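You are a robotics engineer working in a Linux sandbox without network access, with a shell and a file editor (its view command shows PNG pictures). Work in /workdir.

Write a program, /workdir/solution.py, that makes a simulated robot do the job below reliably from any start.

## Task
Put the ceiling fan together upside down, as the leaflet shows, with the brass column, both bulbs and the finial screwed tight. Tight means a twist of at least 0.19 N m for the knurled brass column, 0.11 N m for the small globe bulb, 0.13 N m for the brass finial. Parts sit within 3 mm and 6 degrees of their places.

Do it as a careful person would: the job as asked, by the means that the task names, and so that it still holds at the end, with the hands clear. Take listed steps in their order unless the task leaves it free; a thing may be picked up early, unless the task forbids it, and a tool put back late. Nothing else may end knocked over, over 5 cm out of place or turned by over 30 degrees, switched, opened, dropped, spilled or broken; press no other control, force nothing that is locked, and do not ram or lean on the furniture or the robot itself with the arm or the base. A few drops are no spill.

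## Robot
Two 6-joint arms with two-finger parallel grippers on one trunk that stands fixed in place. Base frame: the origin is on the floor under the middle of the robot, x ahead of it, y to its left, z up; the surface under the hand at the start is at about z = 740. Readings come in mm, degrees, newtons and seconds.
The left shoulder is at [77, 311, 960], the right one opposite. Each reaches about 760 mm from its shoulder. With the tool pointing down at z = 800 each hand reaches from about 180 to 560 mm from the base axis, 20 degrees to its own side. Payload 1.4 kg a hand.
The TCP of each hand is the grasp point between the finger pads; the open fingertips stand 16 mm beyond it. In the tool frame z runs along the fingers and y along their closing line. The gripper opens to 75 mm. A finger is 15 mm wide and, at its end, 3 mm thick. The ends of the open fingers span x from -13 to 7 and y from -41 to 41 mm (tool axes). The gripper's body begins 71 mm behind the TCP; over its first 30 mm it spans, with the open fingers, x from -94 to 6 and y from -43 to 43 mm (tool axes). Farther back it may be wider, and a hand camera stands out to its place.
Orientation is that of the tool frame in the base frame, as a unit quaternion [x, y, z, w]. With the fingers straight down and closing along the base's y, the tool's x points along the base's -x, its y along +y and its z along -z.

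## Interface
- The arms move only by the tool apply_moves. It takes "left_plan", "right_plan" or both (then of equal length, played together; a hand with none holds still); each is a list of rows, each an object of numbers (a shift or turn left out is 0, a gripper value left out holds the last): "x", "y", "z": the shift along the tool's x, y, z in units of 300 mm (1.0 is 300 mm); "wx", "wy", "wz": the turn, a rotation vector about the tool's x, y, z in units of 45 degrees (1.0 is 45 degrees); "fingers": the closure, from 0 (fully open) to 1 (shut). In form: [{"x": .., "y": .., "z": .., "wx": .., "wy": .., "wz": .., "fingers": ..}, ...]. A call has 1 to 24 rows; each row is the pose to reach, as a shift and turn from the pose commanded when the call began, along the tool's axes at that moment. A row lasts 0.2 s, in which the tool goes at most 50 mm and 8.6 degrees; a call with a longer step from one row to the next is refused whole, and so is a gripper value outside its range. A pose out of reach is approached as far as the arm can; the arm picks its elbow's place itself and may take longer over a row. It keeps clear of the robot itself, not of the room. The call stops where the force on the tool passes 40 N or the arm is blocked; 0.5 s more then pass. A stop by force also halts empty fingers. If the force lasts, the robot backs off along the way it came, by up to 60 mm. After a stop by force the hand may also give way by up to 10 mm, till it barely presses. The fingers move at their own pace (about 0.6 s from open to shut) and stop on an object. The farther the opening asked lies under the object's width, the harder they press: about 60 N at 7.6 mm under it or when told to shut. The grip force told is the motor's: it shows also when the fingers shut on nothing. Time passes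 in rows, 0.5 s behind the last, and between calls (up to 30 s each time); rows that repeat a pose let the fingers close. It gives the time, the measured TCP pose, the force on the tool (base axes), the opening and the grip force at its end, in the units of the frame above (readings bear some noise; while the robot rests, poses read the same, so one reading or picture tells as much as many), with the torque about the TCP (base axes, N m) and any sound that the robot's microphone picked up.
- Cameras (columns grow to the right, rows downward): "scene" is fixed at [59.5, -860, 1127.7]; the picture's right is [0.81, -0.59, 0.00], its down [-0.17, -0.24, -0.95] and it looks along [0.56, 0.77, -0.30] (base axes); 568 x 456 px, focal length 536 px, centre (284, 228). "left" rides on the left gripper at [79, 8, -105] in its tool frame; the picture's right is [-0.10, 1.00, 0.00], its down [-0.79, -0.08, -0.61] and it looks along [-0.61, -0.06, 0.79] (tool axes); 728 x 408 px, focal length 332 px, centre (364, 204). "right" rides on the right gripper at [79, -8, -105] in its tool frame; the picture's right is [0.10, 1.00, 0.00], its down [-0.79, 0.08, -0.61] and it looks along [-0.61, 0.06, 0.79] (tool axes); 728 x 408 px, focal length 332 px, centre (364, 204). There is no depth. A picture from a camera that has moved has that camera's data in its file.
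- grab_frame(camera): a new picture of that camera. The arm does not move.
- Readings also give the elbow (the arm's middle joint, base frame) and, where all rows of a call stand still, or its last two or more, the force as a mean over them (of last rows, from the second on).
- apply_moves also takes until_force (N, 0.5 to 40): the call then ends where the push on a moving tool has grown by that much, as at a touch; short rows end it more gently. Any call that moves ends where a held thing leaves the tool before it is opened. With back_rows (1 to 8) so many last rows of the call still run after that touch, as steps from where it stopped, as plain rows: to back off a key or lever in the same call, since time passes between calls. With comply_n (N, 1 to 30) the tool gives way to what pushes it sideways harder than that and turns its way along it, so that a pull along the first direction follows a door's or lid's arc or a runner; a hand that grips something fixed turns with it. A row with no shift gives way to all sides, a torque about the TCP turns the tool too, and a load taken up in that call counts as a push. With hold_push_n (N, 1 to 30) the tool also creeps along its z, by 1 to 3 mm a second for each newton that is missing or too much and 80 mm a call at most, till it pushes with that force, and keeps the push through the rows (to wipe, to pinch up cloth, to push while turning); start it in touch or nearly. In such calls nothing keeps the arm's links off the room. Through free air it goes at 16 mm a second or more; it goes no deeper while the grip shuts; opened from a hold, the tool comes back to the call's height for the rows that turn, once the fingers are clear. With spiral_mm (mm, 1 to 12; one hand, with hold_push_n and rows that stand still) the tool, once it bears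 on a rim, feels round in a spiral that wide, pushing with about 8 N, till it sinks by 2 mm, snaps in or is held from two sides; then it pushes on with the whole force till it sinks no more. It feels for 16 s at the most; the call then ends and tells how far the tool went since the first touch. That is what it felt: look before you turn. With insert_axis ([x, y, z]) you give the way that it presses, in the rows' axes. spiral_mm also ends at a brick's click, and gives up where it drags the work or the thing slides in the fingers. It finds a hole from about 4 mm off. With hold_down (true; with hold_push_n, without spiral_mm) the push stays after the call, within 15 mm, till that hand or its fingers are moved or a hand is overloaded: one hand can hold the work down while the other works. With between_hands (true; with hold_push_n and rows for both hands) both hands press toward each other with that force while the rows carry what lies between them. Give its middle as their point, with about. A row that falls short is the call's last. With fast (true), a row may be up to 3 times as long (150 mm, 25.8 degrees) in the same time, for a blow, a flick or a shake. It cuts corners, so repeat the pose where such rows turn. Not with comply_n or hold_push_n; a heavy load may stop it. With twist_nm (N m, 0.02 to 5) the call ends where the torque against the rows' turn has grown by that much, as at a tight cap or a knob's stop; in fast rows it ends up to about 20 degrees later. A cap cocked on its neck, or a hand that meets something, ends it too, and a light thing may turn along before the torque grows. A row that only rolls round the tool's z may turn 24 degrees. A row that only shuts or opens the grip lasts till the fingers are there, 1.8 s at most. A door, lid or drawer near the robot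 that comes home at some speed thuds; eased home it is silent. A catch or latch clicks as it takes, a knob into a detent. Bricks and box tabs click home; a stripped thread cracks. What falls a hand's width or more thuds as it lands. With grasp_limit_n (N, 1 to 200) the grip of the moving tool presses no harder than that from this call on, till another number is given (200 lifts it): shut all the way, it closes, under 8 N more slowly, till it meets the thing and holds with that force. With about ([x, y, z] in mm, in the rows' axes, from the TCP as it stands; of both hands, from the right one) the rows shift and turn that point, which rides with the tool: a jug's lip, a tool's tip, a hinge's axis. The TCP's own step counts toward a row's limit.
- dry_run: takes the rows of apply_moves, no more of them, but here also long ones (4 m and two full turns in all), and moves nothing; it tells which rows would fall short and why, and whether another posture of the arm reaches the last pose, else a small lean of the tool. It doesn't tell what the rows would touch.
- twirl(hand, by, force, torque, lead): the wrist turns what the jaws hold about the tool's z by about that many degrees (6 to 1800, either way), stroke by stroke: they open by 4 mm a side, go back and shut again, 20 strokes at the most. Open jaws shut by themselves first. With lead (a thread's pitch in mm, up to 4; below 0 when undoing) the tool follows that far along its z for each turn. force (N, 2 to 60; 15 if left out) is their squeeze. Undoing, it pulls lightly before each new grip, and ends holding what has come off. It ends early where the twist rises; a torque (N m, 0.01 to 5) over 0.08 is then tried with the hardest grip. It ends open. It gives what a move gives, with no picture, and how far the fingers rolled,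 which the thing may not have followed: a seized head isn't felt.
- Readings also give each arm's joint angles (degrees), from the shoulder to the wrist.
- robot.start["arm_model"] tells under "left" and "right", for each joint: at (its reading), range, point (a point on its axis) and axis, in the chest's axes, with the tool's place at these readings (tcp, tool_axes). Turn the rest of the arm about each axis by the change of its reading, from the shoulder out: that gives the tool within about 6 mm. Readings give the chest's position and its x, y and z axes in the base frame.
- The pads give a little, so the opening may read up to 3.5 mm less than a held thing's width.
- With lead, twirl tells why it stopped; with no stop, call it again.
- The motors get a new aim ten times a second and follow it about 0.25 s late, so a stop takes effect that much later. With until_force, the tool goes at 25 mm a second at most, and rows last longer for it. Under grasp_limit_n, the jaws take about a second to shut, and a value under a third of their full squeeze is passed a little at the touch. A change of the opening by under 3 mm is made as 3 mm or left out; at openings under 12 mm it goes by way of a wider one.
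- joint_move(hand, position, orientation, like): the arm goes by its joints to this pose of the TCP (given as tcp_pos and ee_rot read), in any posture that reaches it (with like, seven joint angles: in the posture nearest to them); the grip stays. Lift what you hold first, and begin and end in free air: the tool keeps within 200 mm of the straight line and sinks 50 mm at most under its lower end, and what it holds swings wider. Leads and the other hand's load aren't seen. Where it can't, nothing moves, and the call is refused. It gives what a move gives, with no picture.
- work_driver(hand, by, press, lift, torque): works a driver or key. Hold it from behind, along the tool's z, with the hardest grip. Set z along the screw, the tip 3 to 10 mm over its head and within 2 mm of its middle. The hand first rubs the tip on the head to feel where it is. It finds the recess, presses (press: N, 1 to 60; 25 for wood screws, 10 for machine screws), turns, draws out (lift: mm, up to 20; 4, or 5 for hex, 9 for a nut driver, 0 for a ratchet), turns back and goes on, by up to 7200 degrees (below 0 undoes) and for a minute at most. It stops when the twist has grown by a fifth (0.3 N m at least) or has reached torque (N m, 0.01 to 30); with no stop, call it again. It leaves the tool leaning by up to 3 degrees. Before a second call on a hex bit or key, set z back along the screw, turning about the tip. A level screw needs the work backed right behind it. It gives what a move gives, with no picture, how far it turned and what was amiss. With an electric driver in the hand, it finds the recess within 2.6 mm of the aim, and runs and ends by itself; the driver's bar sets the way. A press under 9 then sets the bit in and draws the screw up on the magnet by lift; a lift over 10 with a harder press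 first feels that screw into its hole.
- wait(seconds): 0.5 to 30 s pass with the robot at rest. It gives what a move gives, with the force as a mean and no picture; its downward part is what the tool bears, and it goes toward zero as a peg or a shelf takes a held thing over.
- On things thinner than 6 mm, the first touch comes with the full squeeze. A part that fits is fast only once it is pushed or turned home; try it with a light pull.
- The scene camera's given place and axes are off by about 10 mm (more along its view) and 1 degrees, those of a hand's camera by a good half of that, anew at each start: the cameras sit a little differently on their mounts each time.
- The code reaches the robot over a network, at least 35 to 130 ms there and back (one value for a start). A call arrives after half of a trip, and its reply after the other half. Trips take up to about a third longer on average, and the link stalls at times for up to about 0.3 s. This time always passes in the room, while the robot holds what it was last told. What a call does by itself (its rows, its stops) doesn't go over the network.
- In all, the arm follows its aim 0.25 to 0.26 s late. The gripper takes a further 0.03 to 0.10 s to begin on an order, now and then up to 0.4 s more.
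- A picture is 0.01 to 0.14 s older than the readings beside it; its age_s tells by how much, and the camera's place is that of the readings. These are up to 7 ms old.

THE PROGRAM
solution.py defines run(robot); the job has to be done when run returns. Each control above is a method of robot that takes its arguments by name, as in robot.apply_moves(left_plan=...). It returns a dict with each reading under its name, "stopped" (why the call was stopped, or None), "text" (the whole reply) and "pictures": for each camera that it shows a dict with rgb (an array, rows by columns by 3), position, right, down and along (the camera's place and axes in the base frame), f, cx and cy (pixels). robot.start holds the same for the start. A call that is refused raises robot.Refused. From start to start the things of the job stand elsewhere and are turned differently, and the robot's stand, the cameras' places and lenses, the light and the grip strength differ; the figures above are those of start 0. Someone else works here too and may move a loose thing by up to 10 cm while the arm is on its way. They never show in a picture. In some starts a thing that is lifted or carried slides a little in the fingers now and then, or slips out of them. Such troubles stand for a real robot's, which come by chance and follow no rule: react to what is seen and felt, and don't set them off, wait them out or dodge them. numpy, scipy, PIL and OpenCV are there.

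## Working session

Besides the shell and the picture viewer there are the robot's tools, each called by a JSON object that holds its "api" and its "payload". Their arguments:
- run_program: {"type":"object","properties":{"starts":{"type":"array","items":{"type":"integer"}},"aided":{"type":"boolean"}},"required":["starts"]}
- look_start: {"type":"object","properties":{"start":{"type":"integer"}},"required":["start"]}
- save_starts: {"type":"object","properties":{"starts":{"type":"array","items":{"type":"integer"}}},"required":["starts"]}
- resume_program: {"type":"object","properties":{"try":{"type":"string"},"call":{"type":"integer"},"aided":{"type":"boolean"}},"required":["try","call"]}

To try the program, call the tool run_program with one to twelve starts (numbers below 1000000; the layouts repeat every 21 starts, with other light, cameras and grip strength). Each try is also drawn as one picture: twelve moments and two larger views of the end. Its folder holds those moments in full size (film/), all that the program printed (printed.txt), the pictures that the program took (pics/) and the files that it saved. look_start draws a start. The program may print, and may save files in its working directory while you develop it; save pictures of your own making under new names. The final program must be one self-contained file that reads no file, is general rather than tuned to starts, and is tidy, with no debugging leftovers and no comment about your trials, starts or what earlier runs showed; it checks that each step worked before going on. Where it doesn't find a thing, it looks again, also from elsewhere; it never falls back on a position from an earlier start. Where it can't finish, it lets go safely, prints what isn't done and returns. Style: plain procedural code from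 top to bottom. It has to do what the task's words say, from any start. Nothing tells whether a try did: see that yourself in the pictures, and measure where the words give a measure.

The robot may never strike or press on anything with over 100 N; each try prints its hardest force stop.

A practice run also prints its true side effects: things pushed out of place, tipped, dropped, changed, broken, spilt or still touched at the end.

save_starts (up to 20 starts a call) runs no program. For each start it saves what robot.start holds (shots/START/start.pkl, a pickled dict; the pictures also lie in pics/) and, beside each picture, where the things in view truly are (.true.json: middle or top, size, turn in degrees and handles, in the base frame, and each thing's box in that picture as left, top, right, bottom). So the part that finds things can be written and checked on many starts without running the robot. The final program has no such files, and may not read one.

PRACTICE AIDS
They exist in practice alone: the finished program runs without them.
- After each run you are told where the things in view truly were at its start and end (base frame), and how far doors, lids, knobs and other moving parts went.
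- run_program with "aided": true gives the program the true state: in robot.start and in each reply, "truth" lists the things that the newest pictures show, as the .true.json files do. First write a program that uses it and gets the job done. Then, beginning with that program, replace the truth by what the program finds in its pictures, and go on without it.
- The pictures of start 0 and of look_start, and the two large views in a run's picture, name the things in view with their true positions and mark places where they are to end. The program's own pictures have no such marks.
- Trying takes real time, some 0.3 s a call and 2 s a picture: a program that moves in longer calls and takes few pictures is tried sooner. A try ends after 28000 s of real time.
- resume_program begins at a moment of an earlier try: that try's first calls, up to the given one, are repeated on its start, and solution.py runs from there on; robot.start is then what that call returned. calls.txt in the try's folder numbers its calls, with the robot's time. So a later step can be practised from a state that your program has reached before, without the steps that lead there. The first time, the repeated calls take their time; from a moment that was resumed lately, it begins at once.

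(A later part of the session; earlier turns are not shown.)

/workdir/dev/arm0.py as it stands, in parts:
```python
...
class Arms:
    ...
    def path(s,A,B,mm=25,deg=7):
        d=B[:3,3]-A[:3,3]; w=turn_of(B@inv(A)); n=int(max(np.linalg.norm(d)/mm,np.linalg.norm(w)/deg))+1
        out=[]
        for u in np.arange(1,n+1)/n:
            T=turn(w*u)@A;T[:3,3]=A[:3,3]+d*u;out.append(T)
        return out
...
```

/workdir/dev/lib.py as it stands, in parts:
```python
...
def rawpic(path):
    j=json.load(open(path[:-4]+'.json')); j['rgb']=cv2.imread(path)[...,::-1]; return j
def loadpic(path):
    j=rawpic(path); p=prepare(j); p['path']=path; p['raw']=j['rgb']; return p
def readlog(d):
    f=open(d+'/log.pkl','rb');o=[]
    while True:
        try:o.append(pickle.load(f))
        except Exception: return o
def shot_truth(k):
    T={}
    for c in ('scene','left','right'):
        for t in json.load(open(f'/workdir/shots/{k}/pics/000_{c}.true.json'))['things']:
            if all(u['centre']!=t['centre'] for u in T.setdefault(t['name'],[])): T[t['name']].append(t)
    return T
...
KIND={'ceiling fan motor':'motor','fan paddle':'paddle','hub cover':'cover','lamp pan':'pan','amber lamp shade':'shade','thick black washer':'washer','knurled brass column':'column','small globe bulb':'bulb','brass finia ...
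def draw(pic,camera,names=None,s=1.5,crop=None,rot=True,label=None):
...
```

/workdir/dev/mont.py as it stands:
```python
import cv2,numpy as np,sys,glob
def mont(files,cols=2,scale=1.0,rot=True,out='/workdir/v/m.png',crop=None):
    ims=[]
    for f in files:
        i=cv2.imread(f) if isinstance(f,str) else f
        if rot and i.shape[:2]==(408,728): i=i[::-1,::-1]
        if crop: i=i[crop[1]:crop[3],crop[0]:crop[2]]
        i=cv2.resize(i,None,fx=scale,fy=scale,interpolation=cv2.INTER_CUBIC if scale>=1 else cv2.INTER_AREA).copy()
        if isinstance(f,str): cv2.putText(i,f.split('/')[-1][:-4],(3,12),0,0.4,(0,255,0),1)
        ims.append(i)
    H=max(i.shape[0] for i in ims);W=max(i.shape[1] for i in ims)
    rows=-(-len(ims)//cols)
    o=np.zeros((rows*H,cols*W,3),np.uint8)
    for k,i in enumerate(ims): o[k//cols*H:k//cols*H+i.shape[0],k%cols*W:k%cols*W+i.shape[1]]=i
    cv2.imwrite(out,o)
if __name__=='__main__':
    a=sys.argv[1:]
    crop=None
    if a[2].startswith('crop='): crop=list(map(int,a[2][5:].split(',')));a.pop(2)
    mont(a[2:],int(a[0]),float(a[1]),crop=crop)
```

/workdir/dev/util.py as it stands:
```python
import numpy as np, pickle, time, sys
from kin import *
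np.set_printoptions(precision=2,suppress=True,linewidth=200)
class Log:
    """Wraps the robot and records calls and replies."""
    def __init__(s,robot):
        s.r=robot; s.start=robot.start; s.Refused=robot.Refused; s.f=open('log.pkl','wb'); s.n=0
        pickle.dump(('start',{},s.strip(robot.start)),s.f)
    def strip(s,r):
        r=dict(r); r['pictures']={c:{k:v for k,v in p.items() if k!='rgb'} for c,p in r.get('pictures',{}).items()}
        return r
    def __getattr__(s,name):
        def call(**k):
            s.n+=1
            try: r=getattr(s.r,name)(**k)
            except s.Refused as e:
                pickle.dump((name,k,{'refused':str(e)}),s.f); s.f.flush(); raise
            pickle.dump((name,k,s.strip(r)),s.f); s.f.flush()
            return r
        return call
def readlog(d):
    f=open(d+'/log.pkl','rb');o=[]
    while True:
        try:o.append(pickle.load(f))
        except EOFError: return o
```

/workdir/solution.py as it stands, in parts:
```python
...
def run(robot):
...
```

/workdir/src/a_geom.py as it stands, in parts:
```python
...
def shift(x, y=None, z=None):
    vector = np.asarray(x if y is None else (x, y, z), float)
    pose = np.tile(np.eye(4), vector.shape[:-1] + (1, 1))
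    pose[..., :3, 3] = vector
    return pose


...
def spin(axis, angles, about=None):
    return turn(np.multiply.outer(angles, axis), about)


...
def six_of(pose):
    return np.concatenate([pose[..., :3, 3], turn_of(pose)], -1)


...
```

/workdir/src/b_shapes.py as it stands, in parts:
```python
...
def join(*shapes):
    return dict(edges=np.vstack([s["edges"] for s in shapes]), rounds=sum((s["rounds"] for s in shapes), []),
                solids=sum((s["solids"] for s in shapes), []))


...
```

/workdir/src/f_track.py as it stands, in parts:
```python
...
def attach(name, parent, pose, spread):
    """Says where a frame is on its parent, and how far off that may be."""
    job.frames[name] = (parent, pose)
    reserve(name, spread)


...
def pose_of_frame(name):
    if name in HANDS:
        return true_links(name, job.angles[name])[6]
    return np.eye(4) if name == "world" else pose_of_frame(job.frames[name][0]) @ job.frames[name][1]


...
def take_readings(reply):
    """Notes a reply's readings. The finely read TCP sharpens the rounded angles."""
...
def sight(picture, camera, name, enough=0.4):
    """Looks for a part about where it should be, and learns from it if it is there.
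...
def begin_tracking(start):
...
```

View /workdir/v/m.png

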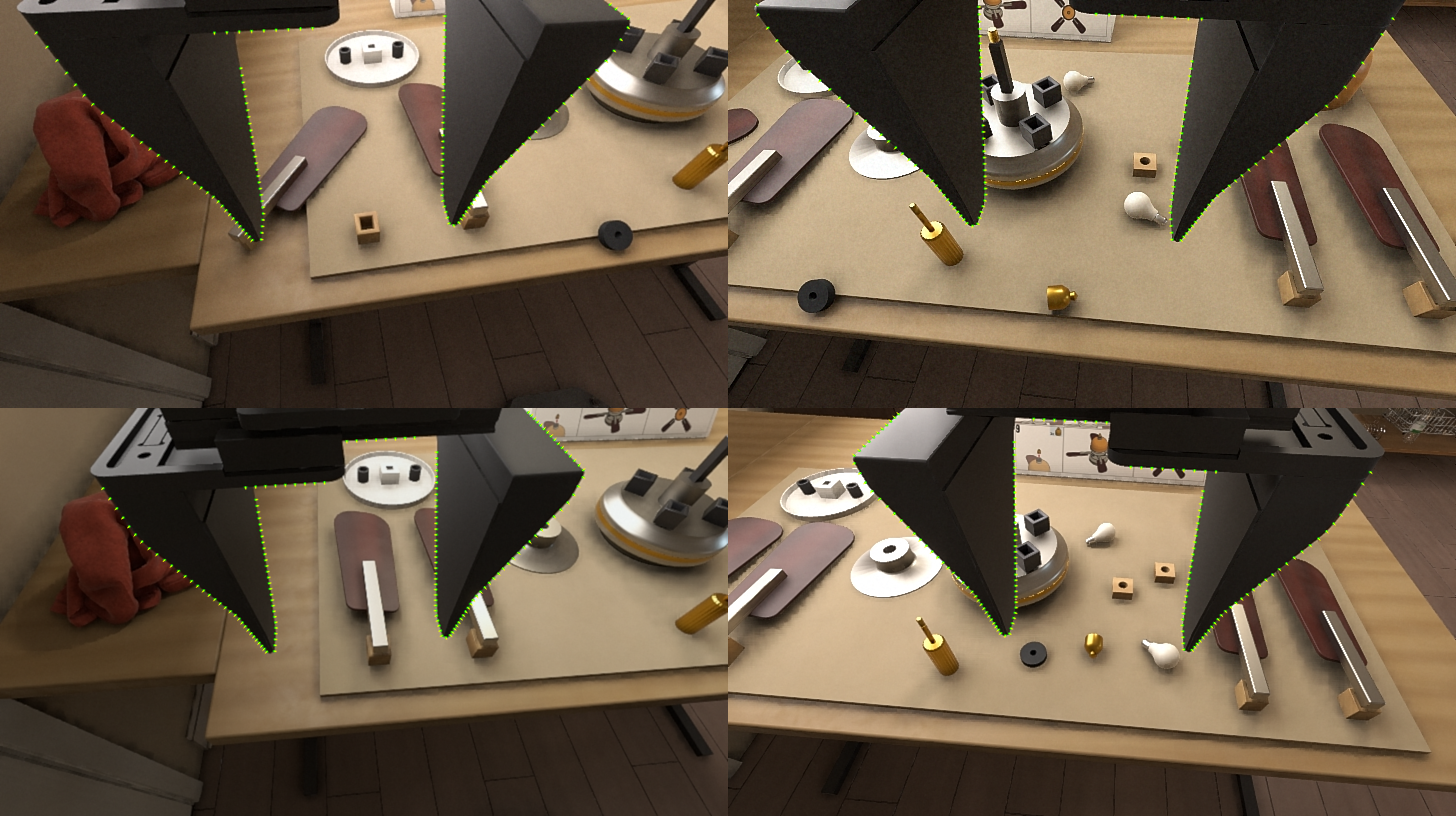

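```bash
cd /workdir/dev && cat >> lib.py <<'EOF'
def frames_of(run):
    """yields (call index, last reply, camera, path) for each grab_frame of a logged run"""
    d='/workdir/runs/'+run;log=readlog(d);last=log[0][2]
    files={c:[f for f in sorted(glob.glob(d+'/pics/*_%s.png'%c),key=lambda f:int(os.path.basename(f).split('_')[0]))][1:] for c in ('left','right','scene')}
    for i,(n,k,r) in enumerate(log):
        if 'left_tcp_pos' in r: last=r
        if n=='grab_frame' and files[k['camera']]: yield i,last,k['camera'],files[k['camera']].pop(0)
def start_of(run):
    d='/workdir/runs/'+run;s=dict(readlog(d)[0][2]);s['pictures']={c:rawpic(f'{d}/pics/000_{c}.png') for c in ('left','right','scene')};return s
def truth_pose(t):
    k=KIND[t['name']];c=np.array(t['centre'])
    if k=='paddle': return shift(c)@spin(Z,t['yaw'])@spin(Y,t['tilt'])@shift(-123.7,0,4.5)
    if k=='board': return shift(c[0],c[1],749)@spin(Z,t['yaw']+90)
    return shift(c[0],c[1],c[2]-t['size'][2]/2 if t['tilt'] else 749)@spin(Z,t['yaw']+90)
def truth_init(things,spread=.5,skip=('bulb','finial')):
    n={}
    for t in things:
        k=KIND.get(t['name'])
        if k is None or k in skip: continue
        n[k]=n.get(k,0)+1;name=k+(' %d'%n[k] if k in('paddle','bulb') else '')
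        attach(name,'world',truth_pose(t),[4,4,4,3,3,3] if k=='paddle' or t['tilt'] else [spread,spread,.2,.1,.1,.5])
EOF
cat > u4.py <<'EOF'
from lib import *
def test(run,show=(),spread=.5,verbose=False):
    k=int(run.split('start')[1]);begin_tracking(start_of(run));truth_init(sum(shot_truth(k).values(),[]),spread);ims=[];out=[]
    for j,(i,r,c,f) in enumerate(frames_of(run)):
        take_readings(r);p=loadpic(f);t=time.time();res=[]
        before=pose_of_frame(c+' camera')
        for n in ('motor','board','cover','column','pan','shade','washer','paddle 1','paddle 2','paddle 3','paddle 4'):
            if n in job.frames:
                a,s=sight(p,c,n)
                if a: res.append('%s %d/%.2f'%(n[:3],a,s))
        d=six_of(inv(before)@pose_of_frame(c+' camera'))
        out.append((c,job.angles.get(c),job.errors.get(c),d))
        if verbose: print(j,c,'%.1fs'%(time.time()-t),d.round(1),' '.join(res))
        if j in show: ims.append(draw(p,c,s=1,label=str(j)))
    for h in HANDS: print(run,h,'off',job.errors[h][:6],'flex',job.errors[h][6:12],'base',job.errors[h][18:])
    if ims: mont(ims,2,1,rot=False)
    return out
if __name__=='__main__': test(sys.argv[1],eval(sys.argv[2]),verbose=True)
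EOF
python u4.py 007_start9 0,3,8,12,30,36
```

```text
0 right 0.6s [ 5.4  1.9 -2.4 -2.  -1.  -0.5] mot 392/0.68 boa 71/0.67 cov 153/0.79 pan 139/0.63 pad 173/0.61 pad 227/0.57
1 right 0.3s [-0.5 -2.  -1.7  0.2  0.1  0. ] mot 489/0.67 boa 69/0.42 cov 141/0.75 pan 162/0.64 pad 67/0.66 pad 147/0.65
2 right 0.3s [ 1.  -0.8 -1.1 -0.1  0.  -0. ] mot 460/0.63 boa 122/0.55 pan 22/0.65 sha 110/0.72 pad 52/0.62 pad 8/0.71
3 right 0.2s [-2.2 -0.2 -1.4  0.1 -0.4 -0. ] mot 450/0.65 boa 131/0.47 cov 84/0.76 col 7/0.56 pan 114/0.56 pad 129/0.63 pad 226/0.56
4 left 0.3s [-9.9  1.8 -1.8 -2.4  1.9 -1.6] mot 458/0.63 boa 169/0.67 sha 70/0.73 pad 172/0.58 pad 147/0.63
5 left 0.2s [-0.5 -1.3 -0.8 -0.2 -0.  -0. ] mot 492/0.65 boa 70/0.35 cov 88/0.85 pan 207/0.66 sha 47/0.79 pad 33/0.59
6 left 0.2s [ 2.3  0.2 -1.5  0.1  0.5 -0.3] mot 494/0.59 boa 145/0.49 sha 48/0.77 pad 172/0.61 pad 119/0.51
7 right 0.2s [ 0.4  0.4 -0.4  0.1  0.   0.1] mot 43/0.79 boa 137/0.65 col 129/0.69 was 54/0.83 pad 80/0.62
8 right 0.2s [-0.2 -0.5 -0.2  0.1  0.2 -0.1] mot 251/0.63 boa 147/0.67 cov 23/0.74 col 117/0.70 was 60/0.84 pad 67/0.62 pad 158/0.56
9 right 0.2s [-0.3  0.8  0.3  0.  -0.1 -0.2] mot 183/0.58 boa 35/0.58 cov 29/0.64 col 91/0.74 was 67/0.85 pad 76/0.56 pad 129/0.54
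10 right 0.2s [-0.5  0.5  1.3  0.1 -0.3  0.3] mot 270/0.59 boa 188/0.55 sha 52/0.74 pad 143/0.58 pad 116/0.62
11 right 0.2s [-0.   0.2 -0.1 -0.1 -0.2  0.3] mot 4/0.87 boa 86/0.63 cov 44/0.69 col 105/0.74 sha 20/0.67 was 78/0.81 pad 19/0.45 pad 91/0.71
12 right 0.2s [-0.1 -0.5 -0.2  0.  -0.1  0. ] mot 122/0.66 boa 108/0.56 cov 55/0.60 col 109/0.71 pan 29/0.64 sha 60/0.62 was 72/0.82 pad 21/0.49 pad 106/0.53 pad 118/0.59
13 right 0.3s [-0.8  0.6  0.2 -0.  -0.  -0.3] mot 110/0.59 boa 108/0.74 cov 38/0.56 col 69/0.64 was 44/0.80 pad 63/0.57 pad 115/0.50
14 right 0.2s [-0.2  0.1  0.1  0.3 -0.2  0.1] mot 140/0.57 boa 217/0.52 sha 50/0.70 pad 128/0.46 pad 58/0.62
15 right 0.2s [-0.6  0.4  0.6 -0.3 -0.4  0. ] mot 46/0.56 boa 210/0.57 cov 6/0.96 col 110/0.73 was 67/0.73 pad 36/0.72
16 right 0.2s [-0.5 -0.3 -0.4  0.1 -0.3 -0.1] mot 147/0.56 boa 317/0.62 cov 72/0.65 col 74/0.65 pan 96/0.53 was 53/0.77 pad 38/0.61 pad 53/0.49
17 right 0.2s [ 1.2  0.4 -0.3 -0.1  0.3  0.4] boa 170/0.68 pad 142/0.67 pad 114/0.59
18 right 0.2s [ 0.8 -0.4 -0.7  0.2  0.2  0.3] mot 15/0.65 boa 229/0.58 sha 43/0.78 pad 181/0.58 pad 162/0.59
19 right 0.2s [-0.4  0.6  0.5 -0.3  0.  -0.1] mot 57/0.67 boa 138/0.66 pad 289/0.62
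20 right 0.2s [ 0.2  0.5 -0.7  0.6 -0.   0.2] boa 112/0.60 sha 19/0.65 pad 223/0.69 pad 188/0.61
21 right 0.2s [ 0.1 -0.6  1.3 -0.5 -0.   0.1] mot 209/0.55 boa 222/0.55 col 14/0.90 sha 37/0.74 was 32/0.66 pad 8/0.12 pad 15/0.44 pad 293/0.60 pad 37/0.82
22 right 0.2s [ 0.3  0.1 -0.5  0.4 -0.2  0.2] boa 103/0.47 sha 64/0.66 pad 225/0.49 pad 175/0.45
23 right 0.2s [-0.2  0.8 -0.  -0.1  0.  -0.1] mot 72/0.65 boa 179/0.68 sha 41/0.79 was 17/0.70 pad 283/0.51 pad 22/0.58
24 right 0.2s [ 0.2  0.9 -0.9  0.3 -0.   0.3] boa 93/0.58 sha 130/0.79 pad 270/0.68 pad 148/0.67
25 right 0.2s [-0.9 -0.9  0.2 -0.3 -0.1 -0.3] mot 183/0.43 boa 206/0.55 col 35/0.63 sha 117/0.68 was 25/0.66 pad 17/0.51 pad 31/0.41 pad 264/0.67 pad 223/0.61
26 right 0.2s [ 1.1  0.4 -0.6  0.1 -0.   0.4] boa 243/0.58 sha 101/0.70 pad 222/0.59 pad 169/0.55
27 right 0.1s [-0.6 -0.2 -0.2  0.1 -0.4  0.1] boa 41/0.67 sha 90/0.79
28 right 0.1s [-1.  -0.4 -0.3  0.1 -0.3 -0.1] boa 28/0.33 sha 104/0.70
29 left 0.2s [-0.3 -1.2 -1.3  0.1 -0.2  0. ] mot 261/0.60 boa 245/0.54 cov 125/0.86 col 122/0.71 sha 67/0.70 was 64/0.79 pad 98/0.41 pad 70/0.53
30 left 0.2s [-0.1 -0.6 -0.3 -0.  -0.3  0.1] mot 284/0.58 boa 212/0.62 cov 137/0.79 col 105/0.70 sha 52/0.67 was 54/0.75 pad 121/0.54 pad 110/0.51
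31 left 0.2s [-0.4  0.5 -0.7 -0.1 -0.1 -0.2] mot 351/0.63 boa 38/0.51 cov 199/0.73 pan 202/0.76 sha 41/0.65 pad 52/0.66
32 left 0.2s [ 0.8  0.1  0.4 -0.2  0.1 -0.1] mot 130/0.74 boa 78/0.68 cov 175/0.77 col 32/0.80 pan 29/0.74 pad 33/0.93 pad 138/0.51 pad 62/0.46
33 left 0.2s [-1.5 -0.4 -0.8  0.3 -0.2 -0.4] boa 66/0.67 cov 16/0.74 pan 277/0.72 pad 20/0.80 pad 22/0.82
34 left 0.2s [-0.8  1.   0.  -0.1 -0.1 -0.2] boa 48/0.59 pan 323/0.77
35 left 0.2s [ 0.3 -0.2 -0.4  0.3  0.1 -0.1] boa 46/0.53 pan 298/0.72 pad 62/0.73 pad 23/0.72
36 left 0.2s [ 0.1 -0.2 -0.6 -0.2  0.2 -0.2] mot 158/0.54 boa 88/0.56 cov 98/0.71 pan 296/0.73 sha 51/0.68 pad 25/0.91 pad 70/0.84
007_start9 left off [-0.18  0.29 -0.06 -1.69 -0.32 -2.61] flex [0.   0.02 0.   0.29 1.84 0.3 ] base [-7.03  2.58  3.46]
007_start9 right off [ 0.3  -0.33  0.5  -1.97  0.75  0.11] flex [0.   0.03 0.04 0.68 0.86 0.29] base [-4.49 -0.56  3.35]
```

View /workdir/v/m.png

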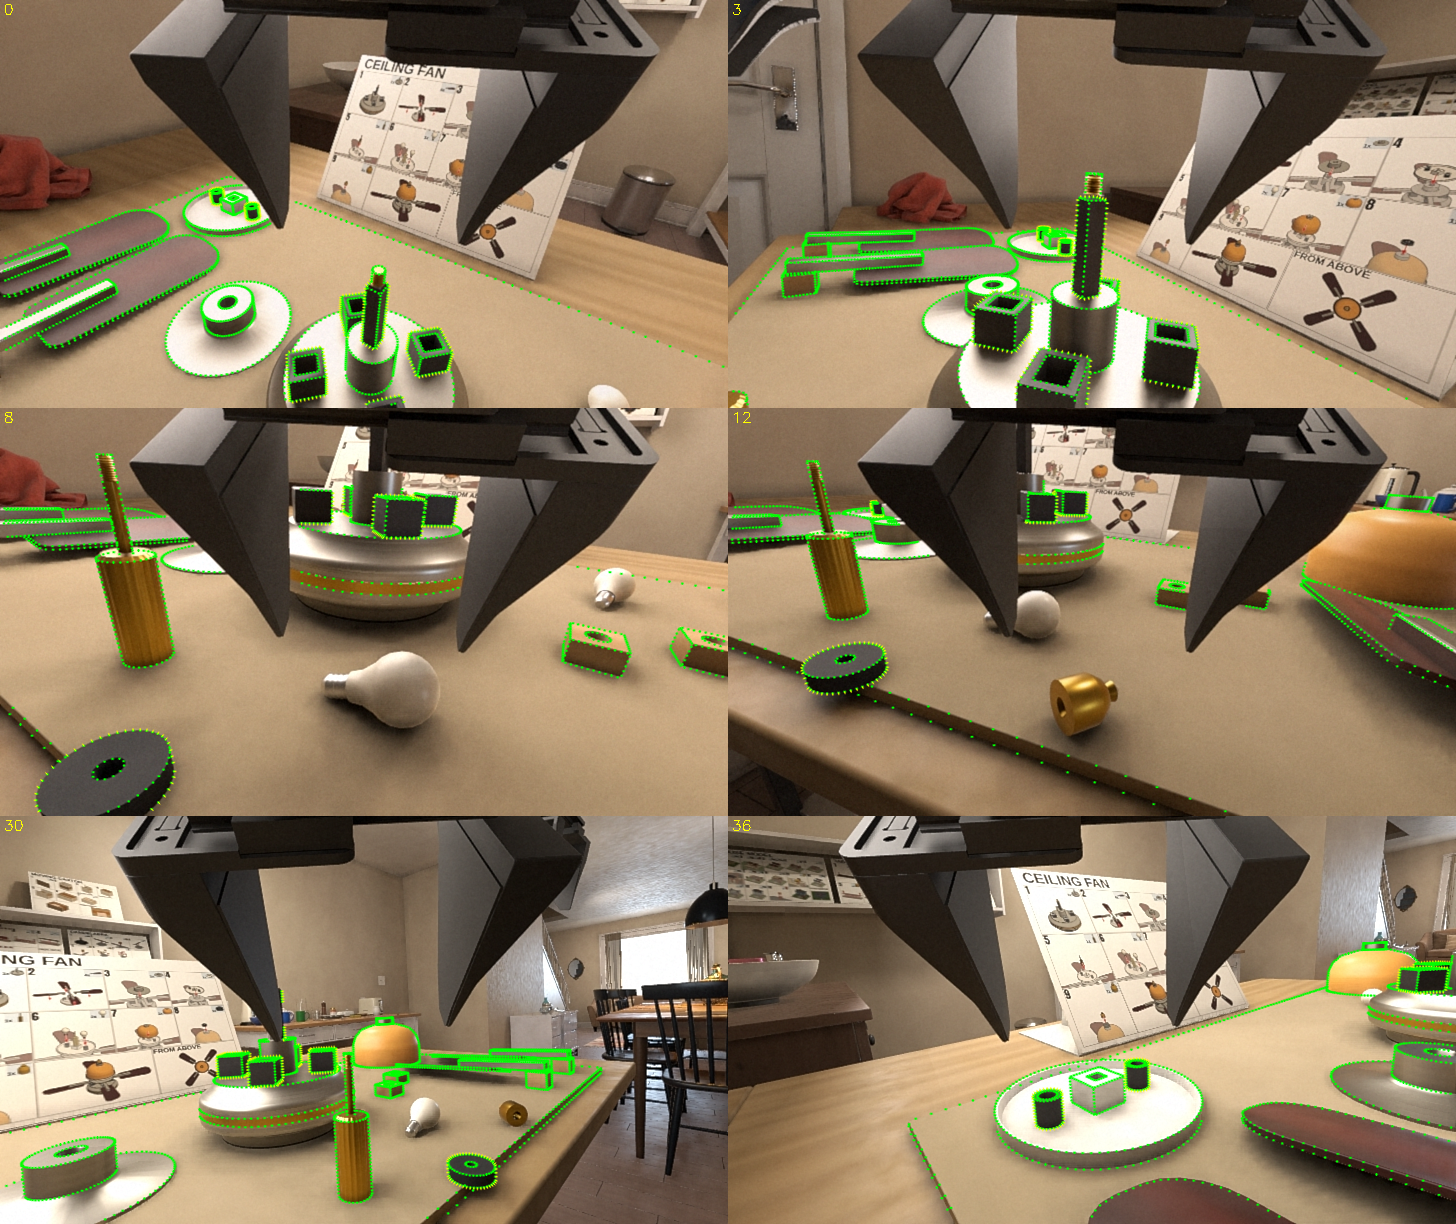

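```bash
cd /workdir/dev && cat > u5.py <<'EOF'
from u4 import *
import lib
lib.ARM_SPREAD[6:12]=[.01,.1,.2,1,1.5,1.5]
for run in ('006_start1','006_start2','006_start3','006_start4','007_start7','007_start9'):
    o=test(run)
    print('   innov',np.array([x[3] for x in o[8:]]).std(0) if len(o)>10 else len(o), np.sqrt(np.diag(job.cov))[job.slots['right']].round(2))
EOF
python u5.py
```

```text
006_start1 left off [0. 0. 0. 0. 0. 0.] flex [0.   0.03 0.05 0.6  1.2  0.3 ] base [0. 0. 0.]
006_start1 right off [0. 0. 0. 0. 0. 0.] flex [0.   0.03 0.05 0.6  1.2  0.3 ] base [0. 0. 0.]
   innov 0 [1.   1.   1.   3.   1.5  1.5  0.01 0.1  0.2  1.   1.5  1.5  0.06 0.06 0.08 0.15 0.15 0.15 6.   6.   6.  ]
006_start2 left off [0. 0. 0. 0. 0. 0.] flex [0.   0.03 0.05 0.6  1.2  0.3 ] base [0. 0. 0.]
006_start2 right off [0. 0. 0. 0. 0. 0.] flex [0.   0.03 0.05 0.6  1.2  0.3 ] base [0. 0. 0.]
   innov 0 [1.   1.   1.   3.   1.5  1.5  0.01 0.1  0.2  1.   1.5  1.5  0.06 0.06 0.08 0.15 0.15 0.15 6.   6.   6.  ]
006_start3 left off [0. 0. 0. 0. 0. 0.] flex [0.   0.03 0.05 0.6  1.2  0.3 ] base [0. 0. 0.]
006_start3 right off [0. 0. 0. 0. 0. 0.] flex [0.   0.03 0.05 0.6  1.2  0.3 ] base [0. 0. 0.]
   innov 0 [1.   1.   1.   3.   1.5  1.5  0.01 0.1  0.2  1.   1.5  1.5  0.06 0.06 0.08 0.15 0.15 0.15 6.   6.   6.  ]
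006_start4 left off [0. 0. 0. 0. 0. 0.] flex [0.   0.03 0.05 0.6  1.2  0.3 ] base [0. 0. 0.]
006_start4 right off [0. 0. 0. 0. 0. 0.] flex [0.   0.03 0.05 0.6  1.2  0.3 ] base [0. 0. 0.]
   innov 0 [1.   1.   1.   3.   1.5  1.5  0.01 0.1  0.2  1.   1.5  1.5  0.06 0.06 0.08 0.15 0.15 0.15 6.   6.   6.  ]
007_start7 left off [-0.12 -0.2   0.03  2.36 -1.22  2.31] flex [ 0.    0.04 -0.03  0.51  2.15  0.28] base [ 7.88 -3.76 -1.81]
007_start7 right off [-0.28  0.23  0.01 -3.64 -0.91 -0.32] flex [ 0.   -0.03  0.2   0.5   0.62  0.24] base [-10.16  -1.1    5.96]
   innov [0.67 0.74 0.58 0.22 0.13 0.2 ] [0.06 0.28 0.29 0.14 0.04 0.24 0.01 0.02 0.06 0.16 0.42 1.5  0.06 0.06 0.08 0.15 0.15 0.15 0.48 0.62 0.82]
007_start9 left off [-0.19  0.36  0.1  -1.59 -0.32 -2.62] flex [ 0.    0.02 -0.03  0.16  2.38  0.3 ] base [-7.04  2.63  3.76]
007_start9 right off [ 0.3  -0.33  0.51 -1.97  0.75  0.11] flex [0.   0.03 0.03 0.68 0.78 0.26] base [-4.49 -0.58  3.33]
   innov [0.61 0.57 0.62 0.24 0.18 0.21] [0.06 0.24 0.25 0.12 0.04 0.23 0.01 0.02 0.06 0.14 0.41 1.5  0.06 0.06 0.08 0.15 0.15 0.15 0.45 0.56 0.69]
```

```bash
cd /workdir && ls runs/009_start7/film/ && python dev/mont.py 3 0.9 runs/009_start7/pics/061_left.png runs/009_start7/pics/068_left.png runs/009_start7/pics/103_left.png runs/009_start7/pics/145_right.png runs/009_start7/pics/100_right.png runs/009_start7/pics/142_left.png runs/009_start7/pics/178_left.png runs/009_start7/pics/212_left.png runs/009_start7/pics/247_right.png && python - <<'EOF'
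import cv2
i=cv2.imread('/workdir/v/m.png');cv2.imwrite('/workdir/v/m.png',cv2.resize(i,None,fx=.75,fy=.75,interpolation=cv2.INTER_AREA))
EOF
```

```text
00_0s.png
01_16s.png
02_32s.png
03_50s.png
04_67s.png
05_83s.png
06_100s.png
07_119s.png
08_142s.png
09_168s.png
10_198s.png
11_236s.png
```

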